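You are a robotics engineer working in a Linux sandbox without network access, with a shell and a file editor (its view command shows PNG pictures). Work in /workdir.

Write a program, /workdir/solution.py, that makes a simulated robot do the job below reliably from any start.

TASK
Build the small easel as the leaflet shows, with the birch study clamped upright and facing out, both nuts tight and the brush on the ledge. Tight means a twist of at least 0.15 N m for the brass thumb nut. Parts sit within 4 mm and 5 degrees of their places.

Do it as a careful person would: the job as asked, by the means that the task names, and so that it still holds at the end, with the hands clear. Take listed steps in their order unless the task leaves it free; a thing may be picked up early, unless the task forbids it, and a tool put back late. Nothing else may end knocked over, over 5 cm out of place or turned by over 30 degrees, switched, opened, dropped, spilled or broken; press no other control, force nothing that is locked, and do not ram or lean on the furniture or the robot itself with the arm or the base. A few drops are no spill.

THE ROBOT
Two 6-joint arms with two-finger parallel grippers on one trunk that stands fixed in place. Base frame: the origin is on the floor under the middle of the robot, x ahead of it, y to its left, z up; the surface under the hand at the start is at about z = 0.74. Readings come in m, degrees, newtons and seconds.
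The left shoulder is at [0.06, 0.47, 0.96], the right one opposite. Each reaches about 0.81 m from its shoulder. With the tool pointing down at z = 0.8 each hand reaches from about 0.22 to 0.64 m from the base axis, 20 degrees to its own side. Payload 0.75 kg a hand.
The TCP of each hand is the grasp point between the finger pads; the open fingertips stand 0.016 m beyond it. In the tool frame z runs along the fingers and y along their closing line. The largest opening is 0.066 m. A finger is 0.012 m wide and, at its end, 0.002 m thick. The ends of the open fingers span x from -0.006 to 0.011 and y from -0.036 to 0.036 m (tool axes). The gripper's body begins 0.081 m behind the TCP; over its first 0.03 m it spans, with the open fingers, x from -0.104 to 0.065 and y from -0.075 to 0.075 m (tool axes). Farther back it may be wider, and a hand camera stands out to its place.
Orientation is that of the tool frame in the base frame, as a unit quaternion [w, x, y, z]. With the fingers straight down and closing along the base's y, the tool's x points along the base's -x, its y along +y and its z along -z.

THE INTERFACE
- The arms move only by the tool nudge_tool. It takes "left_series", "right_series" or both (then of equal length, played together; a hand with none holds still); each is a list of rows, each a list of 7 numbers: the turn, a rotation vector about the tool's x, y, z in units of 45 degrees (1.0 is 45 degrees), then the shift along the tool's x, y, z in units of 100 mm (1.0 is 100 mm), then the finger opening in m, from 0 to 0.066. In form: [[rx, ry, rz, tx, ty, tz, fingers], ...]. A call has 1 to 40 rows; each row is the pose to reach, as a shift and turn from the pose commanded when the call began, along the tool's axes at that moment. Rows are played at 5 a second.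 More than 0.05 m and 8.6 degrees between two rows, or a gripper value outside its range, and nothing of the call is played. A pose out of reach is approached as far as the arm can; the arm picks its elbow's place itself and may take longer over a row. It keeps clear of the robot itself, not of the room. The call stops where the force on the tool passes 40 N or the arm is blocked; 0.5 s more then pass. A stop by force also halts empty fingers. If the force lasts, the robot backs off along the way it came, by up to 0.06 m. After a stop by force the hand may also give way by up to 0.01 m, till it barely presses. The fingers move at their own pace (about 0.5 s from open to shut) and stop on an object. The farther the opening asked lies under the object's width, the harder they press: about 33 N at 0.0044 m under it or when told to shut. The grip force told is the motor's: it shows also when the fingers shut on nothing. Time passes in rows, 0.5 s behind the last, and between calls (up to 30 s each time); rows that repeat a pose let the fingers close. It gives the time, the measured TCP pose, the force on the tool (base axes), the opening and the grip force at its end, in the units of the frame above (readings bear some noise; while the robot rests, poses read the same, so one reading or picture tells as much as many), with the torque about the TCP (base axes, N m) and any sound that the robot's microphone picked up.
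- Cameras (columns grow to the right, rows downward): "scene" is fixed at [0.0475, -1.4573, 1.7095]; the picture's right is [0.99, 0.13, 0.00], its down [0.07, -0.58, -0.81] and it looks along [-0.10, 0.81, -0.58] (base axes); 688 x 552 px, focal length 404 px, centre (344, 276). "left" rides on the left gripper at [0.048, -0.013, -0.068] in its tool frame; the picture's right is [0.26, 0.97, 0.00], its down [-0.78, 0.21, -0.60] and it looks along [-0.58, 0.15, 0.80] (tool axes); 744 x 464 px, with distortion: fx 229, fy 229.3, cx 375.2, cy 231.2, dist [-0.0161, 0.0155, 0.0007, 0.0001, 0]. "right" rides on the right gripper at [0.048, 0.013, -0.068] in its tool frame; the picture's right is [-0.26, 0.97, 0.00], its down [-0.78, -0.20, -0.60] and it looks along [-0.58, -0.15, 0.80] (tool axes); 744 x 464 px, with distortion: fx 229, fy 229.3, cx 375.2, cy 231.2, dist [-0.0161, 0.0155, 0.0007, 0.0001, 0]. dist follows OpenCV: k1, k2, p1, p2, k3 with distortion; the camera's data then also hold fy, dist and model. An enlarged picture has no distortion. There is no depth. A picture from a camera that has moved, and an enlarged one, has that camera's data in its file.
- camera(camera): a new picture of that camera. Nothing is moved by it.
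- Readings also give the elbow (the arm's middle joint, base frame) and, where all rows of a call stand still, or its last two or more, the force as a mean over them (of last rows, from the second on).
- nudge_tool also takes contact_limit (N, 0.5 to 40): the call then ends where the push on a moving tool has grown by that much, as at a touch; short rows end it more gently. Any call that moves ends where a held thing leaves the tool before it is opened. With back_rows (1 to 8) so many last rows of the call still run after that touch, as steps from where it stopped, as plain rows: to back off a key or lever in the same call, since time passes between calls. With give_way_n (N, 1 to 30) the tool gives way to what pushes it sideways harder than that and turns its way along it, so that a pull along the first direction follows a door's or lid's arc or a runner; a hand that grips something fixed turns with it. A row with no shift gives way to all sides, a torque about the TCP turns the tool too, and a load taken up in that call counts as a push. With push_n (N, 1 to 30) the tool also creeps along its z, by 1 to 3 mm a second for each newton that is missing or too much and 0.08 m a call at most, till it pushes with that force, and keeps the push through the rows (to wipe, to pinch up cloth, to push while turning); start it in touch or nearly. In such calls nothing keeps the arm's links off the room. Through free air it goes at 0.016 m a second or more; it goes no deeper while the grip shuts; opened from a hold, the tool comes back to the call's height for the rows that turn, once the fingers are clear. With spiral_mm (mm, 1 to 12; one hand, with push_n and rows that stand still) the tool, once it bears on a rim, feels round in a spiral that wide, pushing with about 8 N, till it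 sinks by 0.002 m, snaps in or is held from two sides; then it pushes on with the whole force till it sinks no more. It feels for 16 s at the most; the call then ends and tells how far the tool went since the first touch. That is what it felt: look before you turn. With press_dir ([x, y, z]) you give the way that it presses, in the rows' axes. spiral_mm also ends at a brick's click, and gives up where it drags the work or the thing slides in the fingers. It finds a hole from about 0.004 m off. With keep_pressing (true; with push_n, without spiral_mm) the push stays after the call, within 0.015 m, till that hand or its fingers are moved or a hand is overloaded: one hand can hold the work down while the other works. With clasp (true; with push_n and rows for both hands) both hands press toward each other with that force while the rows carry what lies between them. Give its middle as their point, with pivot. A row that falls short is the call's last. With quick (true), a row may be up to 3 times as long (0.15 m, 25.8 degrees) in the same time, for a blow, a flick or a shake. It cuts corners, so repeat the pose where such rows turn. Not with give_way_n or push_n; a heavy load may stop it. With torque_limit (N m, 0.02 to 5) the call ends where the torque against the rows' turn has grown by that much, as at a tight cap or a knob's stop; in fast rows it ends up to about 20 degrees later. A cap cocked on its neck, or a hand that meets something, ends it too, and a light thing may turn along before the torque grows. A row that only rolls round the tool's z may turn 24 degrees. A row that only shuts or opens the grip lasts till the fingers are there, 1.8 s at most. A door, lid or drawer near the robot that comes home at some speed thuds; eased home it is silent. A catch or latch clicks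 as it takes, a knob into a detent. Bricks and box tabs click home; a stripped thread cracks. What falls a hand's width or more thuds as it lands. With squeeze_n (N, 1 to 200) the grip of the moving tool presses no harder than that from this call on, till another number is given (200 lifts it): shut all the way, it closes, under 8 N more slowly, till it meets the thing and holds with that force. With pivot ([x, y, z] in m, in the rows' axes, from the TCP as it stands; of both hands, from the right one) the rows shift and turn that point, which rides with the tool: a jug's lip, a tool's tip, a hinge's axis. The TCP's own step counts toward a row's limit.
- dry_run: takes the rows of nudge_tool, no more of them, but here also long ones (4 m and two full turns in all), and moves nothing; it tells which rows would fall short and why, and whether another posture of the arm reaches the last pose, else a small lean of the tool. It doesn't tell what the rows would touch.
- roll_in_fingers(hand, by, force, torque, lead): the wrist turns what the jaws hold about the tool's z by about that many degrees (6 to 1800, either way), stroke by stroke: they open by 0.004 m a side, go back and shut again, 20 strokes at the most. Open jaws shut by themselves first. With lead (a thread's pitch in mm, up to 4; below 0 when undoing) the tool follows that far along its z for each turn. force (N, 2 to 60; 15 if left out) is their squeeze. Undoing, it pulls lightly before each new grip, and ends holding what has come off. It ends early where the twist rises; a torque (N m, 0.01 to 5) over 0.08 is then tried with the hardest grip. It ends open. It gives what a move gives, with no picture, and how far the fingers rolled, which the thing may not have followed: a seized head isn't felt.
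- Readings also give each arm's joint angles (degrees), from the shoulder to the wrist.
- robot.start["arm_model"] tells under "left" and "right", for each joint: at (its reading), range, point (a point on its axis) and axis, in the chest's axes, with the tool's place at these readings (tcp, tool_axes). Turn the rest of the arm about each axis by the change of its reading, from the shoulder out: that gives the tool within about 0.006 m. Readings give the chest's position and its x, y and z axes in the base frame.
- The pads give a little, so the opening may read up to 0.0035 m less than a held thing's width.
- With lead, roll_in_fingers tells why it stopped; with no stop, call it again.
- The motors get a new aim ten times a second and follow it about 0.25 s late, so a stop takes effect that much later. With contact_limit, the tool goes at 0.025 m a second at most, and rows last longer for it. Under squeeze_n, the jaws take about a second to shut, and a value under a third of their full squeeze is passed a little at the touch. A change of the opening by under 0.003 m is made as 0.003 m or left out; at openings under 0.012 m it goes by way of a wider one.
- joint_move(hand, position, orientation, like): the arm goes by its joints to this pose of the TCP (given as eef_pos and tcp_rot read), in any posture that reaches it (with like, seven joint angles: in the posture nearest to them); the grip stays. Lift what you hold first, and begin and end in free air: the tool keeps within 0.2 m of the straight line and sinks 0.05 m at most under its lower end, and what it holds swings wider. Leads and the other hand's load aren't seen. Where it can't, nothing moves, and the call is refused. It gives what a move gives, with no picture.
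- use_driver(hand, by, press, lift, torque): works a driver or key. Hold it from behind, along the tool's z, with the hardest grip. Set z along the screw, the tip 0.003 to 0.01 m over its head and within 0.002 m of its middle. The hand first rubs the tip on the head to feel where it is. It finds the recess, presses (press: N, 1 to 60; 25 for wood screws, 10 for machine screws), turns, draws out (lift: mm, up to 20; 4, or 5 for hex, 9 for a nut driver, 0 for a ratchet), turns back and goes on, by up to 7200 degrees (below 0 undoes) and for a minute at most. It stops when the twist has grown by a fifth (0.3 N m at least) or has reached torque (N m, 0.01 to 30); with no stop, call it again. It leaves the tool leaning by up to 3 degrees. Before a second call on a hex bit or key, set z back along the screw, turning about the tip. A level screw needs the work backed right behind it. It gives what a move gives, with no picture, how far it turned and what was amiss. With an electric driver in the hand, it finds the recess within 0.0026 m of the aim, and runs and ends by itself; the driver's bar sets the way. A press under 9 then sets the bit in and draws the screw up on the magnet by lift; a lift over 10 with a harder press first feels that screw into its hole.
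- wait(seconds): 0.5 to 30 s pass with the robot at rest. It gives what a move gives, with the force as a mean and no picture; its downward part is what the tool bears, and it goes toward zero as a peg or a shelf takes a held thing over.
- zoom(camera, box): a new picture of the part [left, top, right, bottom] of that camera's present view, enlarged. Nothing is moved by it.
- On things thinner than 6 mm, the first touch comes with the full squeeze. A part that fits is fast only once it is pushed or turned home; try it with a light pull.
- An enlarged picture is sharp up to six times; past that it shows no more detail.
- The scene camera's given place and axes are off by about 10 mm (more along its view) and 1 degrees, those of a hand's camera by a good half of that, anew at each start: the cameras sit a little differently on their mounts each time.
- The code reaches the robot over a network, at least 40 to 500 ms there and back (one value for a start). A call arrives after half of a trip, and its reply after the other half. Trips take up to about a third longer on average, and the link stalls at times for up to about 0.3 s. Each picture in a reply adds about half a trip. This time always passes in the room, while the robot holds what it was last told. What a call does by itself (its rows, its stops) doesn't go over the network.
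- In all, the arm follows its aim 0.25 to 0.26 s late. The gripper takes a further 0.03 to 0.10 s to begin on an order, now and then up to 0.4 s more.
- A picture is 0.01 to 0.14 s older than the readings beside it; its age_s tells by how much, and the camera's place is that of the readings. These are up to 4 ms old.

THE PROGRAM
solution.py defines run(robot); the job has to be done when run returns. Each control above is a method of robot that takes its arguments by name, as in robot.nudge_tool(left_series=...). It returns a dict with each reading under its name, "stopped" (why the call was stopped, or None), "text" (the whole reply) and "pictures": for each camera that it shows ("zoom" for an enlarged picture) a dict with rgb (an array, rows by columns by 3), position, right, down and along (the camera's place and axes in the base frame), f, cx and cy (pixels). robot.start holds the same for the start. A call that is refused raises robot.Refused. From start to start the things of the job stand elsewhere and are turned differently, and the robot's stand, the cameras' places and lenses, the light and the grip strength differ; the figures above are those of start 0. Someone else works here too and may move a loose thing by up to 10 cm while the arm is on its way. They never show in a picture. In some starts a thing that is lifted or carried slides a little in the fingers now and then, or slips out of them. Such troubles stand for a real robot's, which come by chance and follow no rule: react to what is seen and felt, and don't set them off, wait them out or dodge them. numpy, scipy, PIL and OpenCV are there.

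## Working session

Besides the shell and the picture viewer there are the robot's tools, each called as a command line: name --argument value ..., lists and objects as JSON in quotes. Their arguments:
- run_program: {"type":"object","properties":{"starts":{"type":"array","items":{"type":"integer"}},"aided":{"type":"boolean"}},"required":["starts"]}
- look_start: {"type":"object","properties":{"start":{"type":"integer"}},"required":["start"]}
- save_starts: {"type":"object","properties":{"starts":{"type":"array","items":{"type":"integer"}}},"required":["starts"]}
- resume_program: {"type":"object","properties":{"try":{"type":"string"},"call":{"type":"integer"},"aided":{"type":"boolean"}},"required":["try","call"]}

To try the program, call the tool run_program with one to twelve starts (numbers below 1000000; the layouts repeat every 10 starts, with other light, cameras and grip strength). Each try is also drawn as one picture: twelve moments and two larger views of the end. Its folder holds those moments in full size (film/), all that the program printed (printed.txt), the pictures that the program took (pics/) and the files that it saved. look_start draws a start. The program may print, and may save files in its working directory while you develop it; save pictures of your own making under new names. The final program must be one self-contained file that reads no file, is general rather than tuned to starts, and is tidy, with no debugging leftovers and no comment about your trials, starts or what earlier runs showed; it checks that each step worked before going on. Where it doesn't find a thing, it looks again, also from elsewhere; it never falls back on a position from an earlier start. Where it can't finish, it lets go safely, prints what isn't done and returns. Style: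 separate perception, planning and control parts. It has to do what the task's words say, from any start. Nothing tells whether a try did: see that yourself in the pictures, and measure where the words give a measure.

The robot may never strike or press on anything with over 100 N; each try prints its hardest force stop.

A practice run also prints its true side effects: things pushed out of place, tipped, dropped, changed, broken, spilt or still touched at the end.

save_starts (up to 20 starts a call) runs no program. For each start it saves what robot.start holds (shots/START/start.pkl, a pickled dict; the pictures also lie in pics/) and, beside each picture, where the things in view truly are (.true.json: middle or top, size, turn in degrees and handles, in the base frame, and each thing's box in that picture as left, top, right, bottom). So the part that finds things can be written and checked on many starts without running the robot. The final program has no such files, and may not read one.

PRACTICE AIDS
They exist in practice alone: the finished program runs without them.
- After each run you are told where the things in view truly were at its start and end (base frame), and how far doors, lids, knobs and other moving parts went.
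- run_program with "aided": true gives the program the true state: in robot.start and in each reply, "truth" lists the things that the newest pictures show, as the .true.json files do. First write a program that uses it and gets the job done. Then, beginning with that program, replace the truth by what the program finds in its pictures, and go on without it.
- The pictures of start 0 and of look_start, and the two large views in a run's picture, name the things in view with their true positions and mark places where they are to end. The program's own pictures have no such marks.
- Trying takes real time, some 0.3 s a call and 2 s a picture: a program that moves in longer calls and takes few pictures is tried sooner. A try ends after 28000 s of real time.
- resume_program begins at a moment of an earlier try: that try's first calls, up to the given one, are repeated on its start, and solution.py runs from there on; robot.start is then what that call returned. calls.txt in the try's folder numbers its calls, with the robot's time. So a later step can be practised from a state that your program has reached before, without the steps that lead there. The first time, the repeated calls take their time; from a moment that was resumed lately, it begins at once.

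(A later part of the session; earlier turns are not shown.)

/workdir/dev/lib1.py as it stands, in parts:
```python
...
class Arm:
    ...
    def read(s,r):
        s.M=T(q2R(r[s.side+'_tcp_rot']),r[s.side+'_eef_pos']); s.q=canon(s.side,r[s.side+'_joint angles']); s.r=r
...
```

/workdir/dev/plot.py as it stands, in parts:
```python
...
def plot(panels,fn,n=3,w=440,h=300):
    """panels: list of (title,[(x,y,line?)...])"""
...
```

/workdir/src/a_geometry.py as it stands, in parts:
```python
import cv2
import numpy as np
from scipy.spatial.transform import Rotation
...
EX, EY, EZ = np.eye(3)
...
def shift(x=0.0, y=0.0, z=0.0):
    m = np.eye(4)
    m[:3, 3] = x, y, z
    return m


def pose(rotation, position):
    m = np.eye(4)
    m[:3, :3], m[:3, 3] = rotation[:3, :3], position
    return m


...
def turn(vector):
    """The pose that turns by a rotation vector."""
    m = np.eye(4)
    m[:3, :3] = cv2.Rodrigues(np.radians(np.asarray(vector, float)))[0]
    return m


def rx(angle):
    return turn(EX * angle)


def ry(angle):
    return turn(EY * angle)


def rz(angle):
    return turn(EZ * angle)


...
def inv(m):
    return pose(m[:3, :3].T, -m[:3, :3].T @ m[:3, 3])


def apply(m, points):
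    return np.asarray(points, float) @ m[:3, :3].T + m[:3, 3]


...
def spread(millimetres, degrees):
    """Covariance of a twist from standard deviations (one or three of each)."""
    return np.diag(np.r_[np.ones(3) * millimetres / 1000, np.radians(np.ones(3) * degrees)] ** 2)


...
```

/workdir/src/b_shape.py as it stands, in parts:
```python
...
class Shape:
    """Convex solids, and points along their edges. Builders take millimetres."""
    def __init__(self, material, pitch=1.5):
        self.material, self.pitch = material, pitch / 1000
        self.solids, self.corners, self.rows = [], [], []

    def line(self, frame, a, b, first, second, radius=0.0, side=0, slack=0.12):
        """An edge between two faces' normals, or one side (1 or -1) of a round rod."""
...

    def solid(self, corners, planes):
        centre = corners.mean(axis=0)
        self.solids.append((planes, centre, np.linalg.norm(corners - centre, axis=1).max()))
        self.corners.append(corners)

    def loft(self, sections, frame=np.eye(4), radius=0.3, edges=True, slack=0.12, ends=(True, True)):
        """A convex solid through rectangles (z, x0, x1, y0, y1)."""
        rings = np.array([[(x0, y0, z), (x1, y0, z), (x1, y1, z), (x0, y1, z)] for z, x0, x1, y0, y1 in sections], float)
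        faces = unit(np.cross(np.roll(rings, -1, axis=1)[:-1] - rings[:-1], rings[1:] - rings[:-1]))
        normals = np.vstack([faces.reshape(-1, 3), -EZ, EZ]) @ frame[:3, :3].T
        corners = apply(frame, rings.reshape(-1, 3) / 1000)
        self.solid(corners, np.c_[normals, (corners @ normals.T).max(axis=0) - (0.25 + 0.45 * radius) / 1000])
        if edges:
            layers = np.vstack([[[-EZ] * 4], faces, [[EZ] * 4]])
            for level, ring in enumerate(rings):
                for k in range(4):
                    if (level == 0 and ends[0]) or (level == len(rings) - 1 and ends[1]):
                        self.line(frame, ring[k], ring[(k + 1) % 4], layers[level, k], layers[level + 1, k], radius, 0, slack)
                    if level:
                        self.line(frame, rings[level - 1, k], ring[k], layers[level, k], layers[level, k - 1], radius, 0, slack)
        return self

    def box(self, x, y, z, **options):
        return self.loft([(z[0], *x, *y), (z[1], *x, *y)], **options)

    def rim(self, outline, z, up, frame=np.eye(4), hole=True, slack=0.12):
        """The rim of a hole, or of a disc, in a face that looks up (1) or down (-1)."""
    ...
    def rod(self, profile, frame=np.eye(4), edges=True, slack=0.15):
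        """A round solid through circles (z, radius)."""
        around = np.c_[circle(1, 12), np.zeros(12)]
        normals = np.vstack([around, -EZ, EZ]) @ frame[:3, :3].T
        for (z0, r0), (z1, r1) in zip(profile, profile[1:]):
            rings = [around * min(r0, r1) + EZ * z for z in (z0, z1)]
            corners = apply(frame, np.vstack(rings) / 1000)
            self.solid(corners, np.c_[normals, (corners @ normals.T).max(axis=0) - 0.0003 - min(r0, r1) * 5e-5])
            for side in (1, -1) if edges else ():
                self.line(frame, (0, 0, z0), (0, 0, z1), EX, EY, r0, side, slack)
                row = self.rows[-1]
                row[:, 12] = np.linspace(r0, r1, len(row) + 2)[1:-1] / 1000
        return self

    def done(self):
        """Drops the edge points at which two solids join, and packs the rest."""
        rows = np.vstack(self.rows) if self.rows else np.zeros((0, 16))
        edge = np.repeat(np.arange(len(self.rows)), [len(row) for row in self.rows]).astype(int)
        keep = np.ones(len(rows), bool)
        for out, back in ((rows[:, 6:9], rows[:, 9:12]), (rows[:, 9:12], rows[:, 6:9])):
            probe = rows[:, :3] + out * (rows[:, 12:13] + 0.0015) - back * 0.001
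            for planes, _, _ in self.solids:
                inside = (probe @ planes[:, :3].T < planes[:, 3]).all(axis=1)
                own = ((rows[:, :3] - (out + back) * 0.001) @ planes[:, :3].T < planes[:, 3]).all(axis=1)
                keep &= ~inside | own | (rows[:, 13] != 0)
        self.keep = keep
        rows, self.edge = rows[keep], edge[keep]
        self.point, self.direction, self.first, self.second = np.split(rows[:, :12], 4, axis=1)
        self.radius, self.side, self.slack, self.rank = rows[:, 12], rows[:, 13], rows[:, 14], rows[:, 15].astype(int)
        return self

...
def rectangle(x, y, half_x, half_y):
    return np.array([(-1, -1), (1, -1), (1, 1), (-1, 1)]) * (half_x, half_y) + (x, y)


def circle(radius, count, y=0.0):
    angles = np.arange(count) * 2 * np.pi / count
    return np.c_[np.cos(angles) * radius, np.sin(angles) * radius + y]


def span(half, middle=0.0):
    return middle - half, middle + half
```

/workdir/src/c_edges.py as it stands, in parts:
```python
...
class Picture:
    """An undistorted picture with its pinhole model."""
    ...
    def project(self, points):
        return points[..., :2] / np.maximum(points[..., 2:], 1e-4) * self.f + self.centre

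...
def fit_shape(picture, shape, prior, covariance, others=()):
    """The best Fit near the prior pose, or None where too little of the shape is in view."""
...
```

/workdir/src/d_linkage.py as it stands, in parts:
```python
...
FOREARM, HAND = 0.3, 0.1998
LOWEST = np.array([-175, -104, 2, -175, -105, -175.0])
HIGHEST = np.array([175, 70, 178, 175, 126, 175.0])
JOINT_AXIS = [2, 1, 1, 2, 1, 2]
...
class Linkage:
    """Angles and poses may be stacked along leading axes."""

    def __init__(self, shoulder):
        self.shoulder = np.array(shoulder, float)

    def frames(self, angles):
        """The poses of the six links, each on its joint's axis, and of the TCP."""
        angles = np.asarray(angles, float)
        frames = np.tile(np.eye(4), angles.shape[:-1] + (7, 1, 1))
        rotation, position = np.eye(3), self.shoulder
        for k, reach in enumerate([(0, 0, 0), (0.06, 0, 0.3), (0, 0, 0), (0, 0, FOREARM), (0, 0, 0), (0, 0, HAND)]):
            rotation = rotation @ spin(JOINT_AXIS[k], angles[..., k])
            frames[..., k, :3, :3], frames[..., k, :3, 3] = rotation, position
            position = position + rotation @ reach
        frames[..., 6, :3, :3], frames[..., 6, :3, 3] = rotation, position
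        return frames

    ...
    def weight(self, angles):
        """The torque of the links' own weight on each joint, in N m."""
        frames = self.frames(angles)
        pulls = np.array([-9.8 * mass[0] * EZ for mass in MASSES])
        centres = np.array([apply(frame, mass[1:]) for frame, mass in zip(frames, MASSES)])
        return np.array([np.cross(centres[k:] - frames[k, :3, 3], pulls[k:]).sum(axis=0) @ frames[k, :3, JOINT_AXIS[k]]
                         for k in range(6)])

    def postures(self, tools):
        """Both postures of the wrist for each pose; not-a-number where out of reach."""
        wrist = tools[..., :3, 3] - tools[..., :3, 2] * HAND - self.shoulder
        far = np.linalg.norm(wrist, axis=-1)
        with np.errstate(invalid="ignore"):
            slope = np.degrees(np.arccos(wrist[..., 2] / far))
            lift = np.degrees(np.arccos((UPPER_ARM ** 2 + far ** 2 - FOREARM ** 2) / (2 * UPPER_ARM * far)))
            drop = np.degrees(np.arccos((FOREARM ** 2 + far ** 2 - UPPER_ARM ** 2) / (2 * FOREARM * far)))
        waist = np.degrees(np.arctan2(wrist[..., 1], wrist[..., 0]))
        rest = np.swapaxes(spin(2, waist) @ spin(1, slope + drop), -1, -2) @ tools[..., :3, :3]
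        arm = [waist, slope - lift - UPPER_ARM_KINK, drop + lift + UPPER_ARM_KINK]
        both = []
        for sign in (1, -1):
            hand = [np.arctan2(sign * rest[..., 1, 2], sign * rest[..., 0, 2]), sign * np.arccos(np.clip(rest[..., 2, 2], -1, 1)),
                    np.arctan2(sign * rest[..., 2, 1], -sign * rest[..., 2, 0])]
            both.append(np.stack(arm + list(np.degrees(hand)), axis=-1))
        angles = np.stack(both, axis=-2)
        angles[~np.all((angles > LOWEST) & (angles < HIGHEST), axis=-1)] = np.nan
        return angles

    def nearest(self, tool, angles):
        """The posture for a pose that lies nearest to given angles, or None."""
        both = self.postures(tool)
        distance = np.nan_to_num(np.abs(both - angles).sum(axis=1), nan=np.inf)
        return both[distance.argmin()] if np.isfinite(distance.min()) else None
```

```bash
cd /workdir && cat > dev/t11.py <<'EOF'
import pickle
for f in ('a_geometry','d_linkage'): exec(open(f'src/{f}.py').read())
exec(open('dev/plot.py').read())
np.set_printoptions(precision=2,suppress=True,linewidth=170)
SG={'left':np.array([-1,1,1,-1,1,-1.]),'right':np.ones(6)}
P=[]
allr={}
for run in ('009_start10','009_start15','005_start5','006_start5','008_start5'):
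    prev={}
    for e in pickle.load(open(f'runs/{run}/log.pkl','rb')):
        if e[0]!='move': continue
        _,side,C,r=e; K=Linkage((.06,.47 if side=='left' else -.47,.96))
        q=np.array(r[side+'_joint angles'])[[0,1,3,4,5,6]]*SG[side]; qc=K.nearest(C,q)
        if qc is None or 'out of reach' in r['text'] or r['stopped']: continue
        d=q-prev.get(side,q); prev[side]=q
        if q[2]>35 and abs(q[4])>20: allr.setdefault((run,side),[]).append(np.r_[qc-q,d,K.weight(q)])
for i in range(6):
  for sg in (1,-1):
    ser=[]
    for k,a in allr.items():
        a=np.array(a); m=a[:,6+i]*sg>.25
        if m.sum()>2: ser.append((a[m,12+i]+(np.random.rand(m.sum()) if i==0 else 0),a[m,i].clip(-2.2,1.5)))
    P.append((f'e{i} dir{sg}',ser))
plot(P[0::2]+P[1::2],'pics/m.png',6,300,330); print(list(allr))
EOF
python3 dev/t11.py
```

```text
[('009_start10', 'left'), ('009_start10', 'right'), ('009_start15', 'left'), ('009_start15', 'right'), ('005_start5', 'left'), ('005_start5', 'right'), ('006_start5', 'right'), ('006_start5', 'left'), ('008_start5', 'left'), ('008_start5', 'right')]
```

View /workdir/pics/m.png

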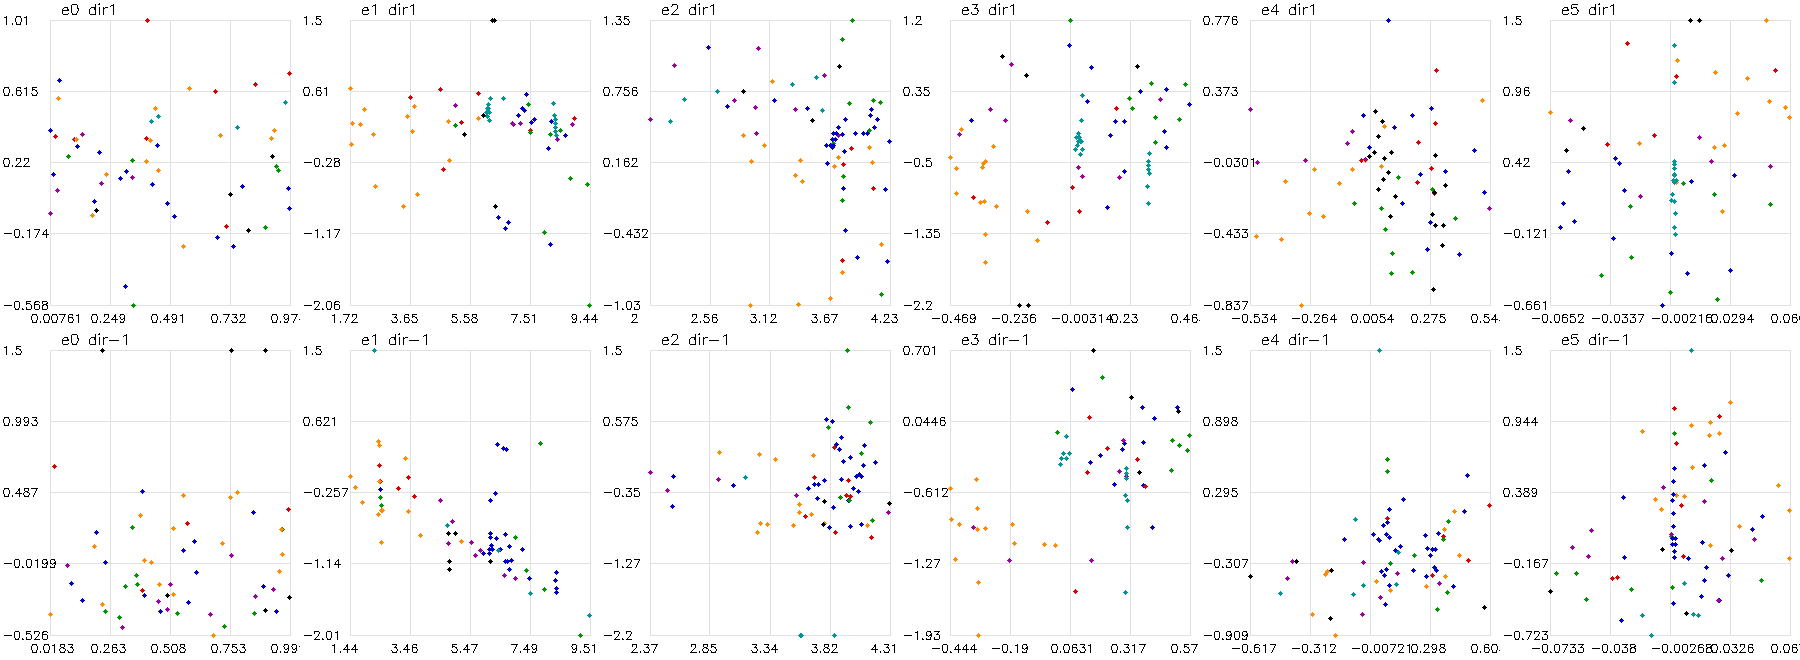

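```bash
cd /workdir
python3 - <<'EOF'
s=open('/workdir/src/b_shape.py').read()
s=s.replace("self.solids, self.corners, self.rows = [], [], []","self.solids, self.rows, self.frames, self.halves = [], [], [], []")
s=s.replace('''    def solid(self, corners, planes):
        centre = corners.mean(axis=0)
        self.solids.append((planes, centre, np.linalg.norm(corners - centre, axis=1).max()))
        self.corners.append(corners)
''','''    def solid(self, frame, corners, normals, inset):
        """Adds a solid that hides what lies behind it, and the block round it that can collide."""
        low, high = corners.min(axis=0) / 1000, corners.max(axis=0) / 1000
        self.frames.append(frame @ shift(*(low + high) / 2))
        self.halves.append((high - low) / 2)
        corners, normals = apply(frame, corners / 1000), np.vstack([normals, -EZ, EZ]) @ frame[:3, :3].T
        planes = np.c_[normals, (corners @ normals.T).max(axis=0) - inset / 1000]
        self.solids.append((planes, self.frames[-1][:3, 3], np.linalg.norm(self.halves[-1])))
''')
s=s.replace('''        normals = np.vstack([faces.reshape(-1, 3), -EZ, EZ]) @ frame[:3, :3].T
        corners = apply(frame, rings.reshape(-1, 3) / 1000)
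        self.solid(corners, np.c_[normals, (corners @ normals.T).max(axis=0) - (0.25 + 0.45 * radius) / 1000])
''','''        self.solid(frame, rings.reshape(-1, 3), faces.reshape(-1, 3), 0.25 + 0.45 * radius)
''')
s=s.replace('''        normals = np.vstack([around, -EZ, EZ]) @ frame[:3, :3].T
        for (z0, r0), (z1, r1) in zip(profile, profile[1:]):
            rings = [around * min(r0, r1) + EZ * z for z in (z0, z1)]
            corners = apply(frame, np.vstack(rings) / 1000)
            self.solid(corners, np.c_[normals, (corners @ normals.T).max(axis=0) - 0.0003 - min(r0, r1) * 5e-5])
''','''        for (z0, r0), (z1, r1) in zip(profile, profile[1:]):
            self.solid(frame, np.vstack([around * min(r0, r1) + EZ * z for z in (z0, z1)]), around, 0.3 + 0.05 * min(r0, r1))
''')
s=s.replace("        self.keep = keep\n","        self.frames, self.halves = np.array(self.frames), np.array(self.halves)\n")
open('/workdir/src/b_shape.py','w').write(s)
s=open('/workdir/src/d_linkage.py').read()
s=s.replace('''    def __init__(self, shoulder):
        self.shoulder = np.array(shoulder, float)
''','''    def __init__(self, root):
        self.root = root
''').replace("rotation, position = np.eye(3), self.shoulder","rotation, position = self.root[:3, :3], self.root[:3, 3]").replace("        wrist = tools[..., :3, 3] - tools[..., :3, 2] * HAND - self.shoulder\n","        tools = inv(self.root) @ tools\n        wrist = tools[..., :3, 3] - tools[..., :3, 2] * HAND\n")
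s=s.replace("LOWEST = np.array([-175, -104, 2, -175, -105, -175.0])\nHIGHEST = np.array([175, 70, 178, 175, 126, 175.0])","LOWEST = np.array([-120, -80, 20, -168, -100, -170.0])\nHIGHEST = np.array([120, 68, 160, 168, 118, 170.0])")
open('/workdir/src/d_linkage.py','w').write(s)
EOF
git init -q . 2>/dev/null; printf 'runs\nshots\npics\nstart0\n*.pkl\n' > .gitignore
mv src/c_edges.py src/e_edges.py; sed -i 's/c_edges/e_edges/' dev/*.py
cat > src/c_parts.py <<'EOF'
LEAN = 10.9
SOCKETS = shift(-0.0253, 0, 0.0427) @ ry(LEAN)
SOCKET_DEPTH, POST_GAP = 0.030, 0.070
BOARD_HALF = np.array([0.175, 0.370])
BOARD_THICKNESS = 0.011
HOLDER, RESTS = shift(0.135, -0.255, 0), shift(-0.145, 0, 0)
POSTS_ACROSS = (-70, 0, 70)


def base_shape():
    shape = Shape("wood")
    for y in ((95, 119), (-119, -95)):
        shape.box(span(92.3), y, (3, 29), radius=1.3)
    shape.box(span(17), span(95), (-35, 0), frame=SOCKETS).box((61, 84.5), span(96), (6.8, 24.8))
    for y in POSTS_ACROSS:
        shape.rim(rectangle(0, y, 8.35, 9.4), 0, 1, SOCKETS)
    return shape.done()


def post_shape(length, chamfer, inset):
    sections = [(0, inset), (chamfer, 0), (length - 5, 0), (length, 3)]
    return Shape("wood").loft([(z, *span(8 - less), *span(9 - less)) for z, less in sections])


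def ledge_shape():
    shape = Shape("wood").box((-42.8, 15.1), span(105), (0, 13.5))
    for x in ((-42.8, -39.6), (-24.9, -21.9)):
        shape.box(x, span(105), (11.5, 20.5))
    for y in POSTS_ACROSS:
        shape.rim(rectangle(0, y, 8.8, 9.8), 13.5, 1).rim(rectangle(0, y, 8.8, 9.8), 0, -1)
    return shape.done()


def study_shape():
    picture = rectangle(0, 0, 56.15, 83.6)
    return Shape("any").box(span(6), span(90), (0, 125)).rim(picture, 0, 1, shift(-0.006, 0, 0.0625) @ ry(-90)).done()


def clamp_shape():
    shape = Shape("wood").box(span(28), span(25), (0, 18.6))
    for frame in (np.eye(4), rz(180)):
        shape.loft([(-6.4, 26, 28, -25, 25), (2, 19.5, 28, -25, 25)], frame)
    return shape.rim(rectangle(0, 0, 8.55, 9.6), 18.6, 1).rim(rectangle(0, 0, 8.55, 9.6), 0, -1).done()


def rail_shape():
    shape = Shape("wood").box(span(15), span(90), (0, 14))
    for z, up in ((14, 1), (0, -1)):
        shape.rim(rectangle(0, 0, 8.8, 9.8), z, up).rim(circle(4.5, 16, 70), z, up).rim(circle(4.5, 16, -70), z, up)
    return shape.done()


def nut_shape():
    shape = Shape("brass", 0.8).rod([(4.6, 12.2), (15.4, 12.2)], slack=0.3).rod([(0, 7), (5.5, 7)])
    shape.rim(circle(11.5, 32), 16, 1, hole=False).rim(circle(12.2, 32), 4.6, -1, hole=False, slack=0.4)
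    return shape.rim(circle(3.25, 12), 16, 1).rim(circle(7, 20), 0, -1, hole=False).rim(circle(3.25, 12), 0, -1).done()


def brush_shape():
    handle = [(-82, 2.2), (-70, 3.2), (-30, 5.3), (15, 5.4), (38, 4.3)]
    shape = Shape("teal").rod(handle, rx(-90), slack=0.3).rod([(38, 4.4), (85, 4.4)], rx(-90), edges=False)
    return shape.rim(circle(4.2, 12), 39, -1, rx(-90), hole=False, slack=0.5).done()


def board_shape():
    shape = Shape("board", 4).box(span(1000 * BOARD_HALF[0]), span(1000 * BOARD_HALF[1]), (-1000 * BOARD_THICKNESS, 0))
    for side in (1, -1):
        for x in ((7, 21), (-21, -7)):
            shape.box(x, span(8, 60 * side), (0, 28), frame=HOLDER, edges=False)
        shape.box(span(13), span(4.5, 28.5 * side), (0, 17), frame=RESTS, edges=False)
    return shape.done()


SHAPES = {
    "board": board_shape(), "base": base_shape(), "ledge": ledge_shape(), "study": study_shape(),
    "upright": post_shape(205, 3.1, 1.8).rod([(205, 2.7), (230.5, 2.7)]).rim(circle(2.2, 8), 231, 1, hole=False, slack=0.3).done(),
    "mast": post_shape(250, 5, 3).done(), "clamp": clamp_shape(), "rail": rail_shape(), "nut": nut_shape(), "brush": brush_shape(),
}


def kind(name):
    """'upright 2' is of the kind 'upright'."""
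    return name.split()[0]


SIDES = ("left", "right")
OTHER = {"left": "right", "right": "left"}
MOUNTS = {"left": pose(turn([-31.2, -23.96, 72.41]), [0.0485, -0.0125, -0.0668]),
          "right": pose(turn([-25.71, -33.35, 100.82]), [0.0473, 0.0116, -0.0684])}
FINGER = [(-81, -21, 21, 6, 22), (-58, -27, 28, 6, 21), (-40, -23, 21, 5.5, 20.5), (-22, -15.4, 15.9, 3.8, 18.7), (16, -1.35, 8.55, -0.13, 1.5)]
FULLY_OPEN = 0.066


def finger_section(z, opening, sign, more=0.0):
    x0, x1, y0, y1 = (np.interp(z, [row[0] for row in FINGER], [row[k] for row in FINGER]) for k in range(1, 5))
    return (z, x0 - more, x1 + more, *sorted((sign * (opening / 2 + y0 - more), sign * (opening / 2 + y1 + more))))


def finger_tips(opening):
    """The straight ends of both fingers, whose edges show how the camera is mounted."""
    shape = Shape("finger", 1)
    for sign in (1, -1):
        shape.loft([finger_section(z, 1000 * opening, sign) for z in (-22, 16)], radius=0, ends=(False, True))
    return shape.done()


@functools.lru_cache(maxsize=None)
def finger_shadows(millimetres):
    """Both fingers, a little enlarged, as they hide things from a camera."""
    shape = Shape("finger")
    for sign, levels in itertools.product((1, -1), ((-22, 16.8), (-40, -21), (-58, -39), (-81, -57))):
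        shape.loft([finger_section(z, millimetres, sign, 0.9) for z in levels], radius=0, edges=False)
    return shape.done()


@functools.lru_cache(maxsize=None)
def finger_blocks(millimetres):
    """Both fingers in thin slices, as they collide."""
    shape, levels = Shape("finger"), (-81, -58, -44, -30, -17, -6, 2, 8, 13, 16)
    for sign, pair in itertools.product((1, -1), zip(levels, levels[1:])):
        shape.loft([finger_section(z, millimetres, sign) for z in pair], edges=False)
    return shape.done()


def solid_boxes(*boxes):
    shape = Shape("robot")
    for x, y, z, *frame in boxes:
        shape.box(x, y, z, frame=frame[0] if frame else np.eye(4), edges=False)
    return shape.done()


def hand_shape(side):
    return solid_boxes((span(22), span(75), (-100, -81)), (span(29), span(75), (-116, -100)), ((-45, 26), span(26), (-165, -105)),
                       (span(28), span(32), (-222, -160)), (span(22), span(22), span(17), shift(-0.079, 0, -0.119) @ ry(25)),
                       ((-70, -30), span(14), (-150, -118)), (span(10), span(10), (-19, 1), MOUNTS[side]),
                       ((20, 50), span(6, 1000 * MOUNTS[side][1, 3]), (-88, -72)))


HANDS = {side: hand_shape(side) for side in SIDES}
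LINKS = {1: solid_boxes(((-30, 30), span(45), (0, 320)), ((0, 90), span(50), (270, 335))),
         2: solid_boxes((span(32), span(40), (-20, 300)))}


EOF
python3 - <<'EOF'
s=open('/workdir/src/a_geometry.py').read()
s=s.replace("import cv2\n","import functools\nimport heapq\nimport itertools\n\nimport cv2\n")
open('/workdir/src/a_geometry.py','w').write(s)
EOF
cat > dev/env.py <<'EOF'
import pickle,time,json,sys,glob,os
for f in sorted(glob.glob('/workdir/src/*.py')): exec(compile(open(f).read(),f,'exec'))
exec(open('/workdir/dev/tools.py').read())
EOF
cat > dev/tools.py <<'EOF'
np.set_printoptions(precision=2,suppress=True,linewidth=170)
U=np.array([1e3,1e3,1e3,57.3,57.3,57.3])
def overlay(pic,items,name=None):
    im=np.clip(pic.rgb,0,255).astype(np.uint8)
    for o,ag in items:
        for k,u in enumerate(o.pixels):
            c=(0,0,255) if ag is None else ((0,200,0) if ag[k]>.3 else (255,0,0))
            cv2.circle(im,tuple(int(v) for v in np.rint(u*8)),8,c,-1,cv2.LINE_AA,3)
    if name: cv2.putText(im,name,(5,18),0,.55,(255,0,255),2)
    return im
def sheet(ims,fn,n=3,scale=1):
    while len(ims)%n: ims=ims+[ims[0]*0]
    h=max(i.shape[0] for i in ims); w=max(i.shape[1] for i in ims)
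    ims=[np.pad(i,((0,h-i.shape[0]),(0,w-i.shape[1]),(0,0))) for i in ims]
    W=np.vstack([np.hstack(ims[k:k+n]) for k in range(0,len(ims),n)])
    cv2.imwrite(fn,cv2.resize(W,None,fx=scale,fy=scale,interpolation=cv2.INTER_AREA)[...,::-1])
def campose(p):
    u,_,v=np.linalg.svd(np.c_[p['right'],p['down'],p['along']]); return pose(u@v,p['position'])
def drawblocks(im,pic,poses,halves,col=(255,255,0)):
    S=np.array(list(itertools.product((-1,1),repeat=3)))
    for M,h in zip(poses,halves):
        P=apply(M,S*h); u=pic.project(P)
        for a in range(8):
            for b in (1,2,4):
                if a<a^b and P[a,2]>.01 and P[a^b,2]>.01: cv2.line(im,tuple(int(v) for v in u[a]),tuple(int(v) for v in u[a^b]),col,1,cv2.LINE_AA)
def logpics(run,tag): return [e for e in pickle.load(open(f'/workdir/runs/{run}/log.pkl','rb')) if e[0]=='pic' and e[2] in tag]
EOF
cat > dev/t12.py <<'EOF'
exec(open('dev/env.py').read())
L=pickle.load(open('runs/007_start5/log.pkl','rb'))
G=[(L[i],L[i+1]) for i in range(len(L)-1) if L[i][0]=='pic' and L[i][2]=='grip']
X,M0=pickle.load(open('dev/grip.pkl','rb')); ims=[]
for e,o in G[:6]:
    pic=Picture(e[3],(.05,0)); Y=X@inv(M0)@o[1]; Y=fit_shape(pic,finger_tips(o[2]),Y,spread(1,.3)).place
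    im=(255*(overlay(pic,[])/255)**.6).astype(np.uint8)
    for s in (HANDS['left'],finger_blocks(30)): drawblocks(im,pic,Y@s.frames,s.halves)
    ims.append(im[:,:600])
sheet([ims[k] for k in (0,2,4)],'pics/m.png',3,1)
EOF
python3 dev/t12.py
```

```text
(no output)
```

```bash
cd /workdir && ls src dev runs | head -100 && wc -l src/*.py dev/*.py
```

```text
dev:
ba.py
cal.pkl
e1.py
e2.py
e3.py
e4.py
e5.py
env.py
grip.pkl
kin.py
lib0.py
lib1.py
mont.py
p.json
parts_p.py
plot.py
t1.py
t10.py
t11.py
t12.py
t2.py
t3.py
t4.py
t5.py
t6.py
t7.py
t8.py
t9.py
tools.py

runs:
002_start0
003_start0
004_start1
004_start2
004_start3
004_start4
004_start5
004_start6
004_start7
004_start8
004_start9
005_start5
006_start5
007_start5
008_start5
009_start10
009_start13
009_start15

src:
a_geometry.py
b_shape.py
c_parts.py
d_linkage.py
e_edges.py
  113 src/a_geometry.py
  124 src/b_shape.py
  143 src/c_parts.py
   84 src/d_linkage.py
  224 src/e_edges.py
   77 dev/ba.py
   27 dev/e1.py
   34 dev/e2.py
   16 dev/e3.py
   17 dev/e4.py
   26 dev/e5.py
    3 dev/env.py
   37 dev/kin.py
   26 dev/lib0.py
   63 dev/lib1.py
    9 dev/mont.py
   56 dev/parts_p.py
   20 dev/plot.py
   13 dev/t1.py
   12 dev/t10.py
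   24 dev/t11.py
   10 dev/t12.py
   31 dev/t2.py
   23 dev/t3.py
    7 dev/t4.py
   43 dev/t5.py
   25 dev/t6.py
    6 dev/t7.py
   36 dev/t8.py
   28 dev/t9.py
   26 dev/tools.py
 1383 total
```

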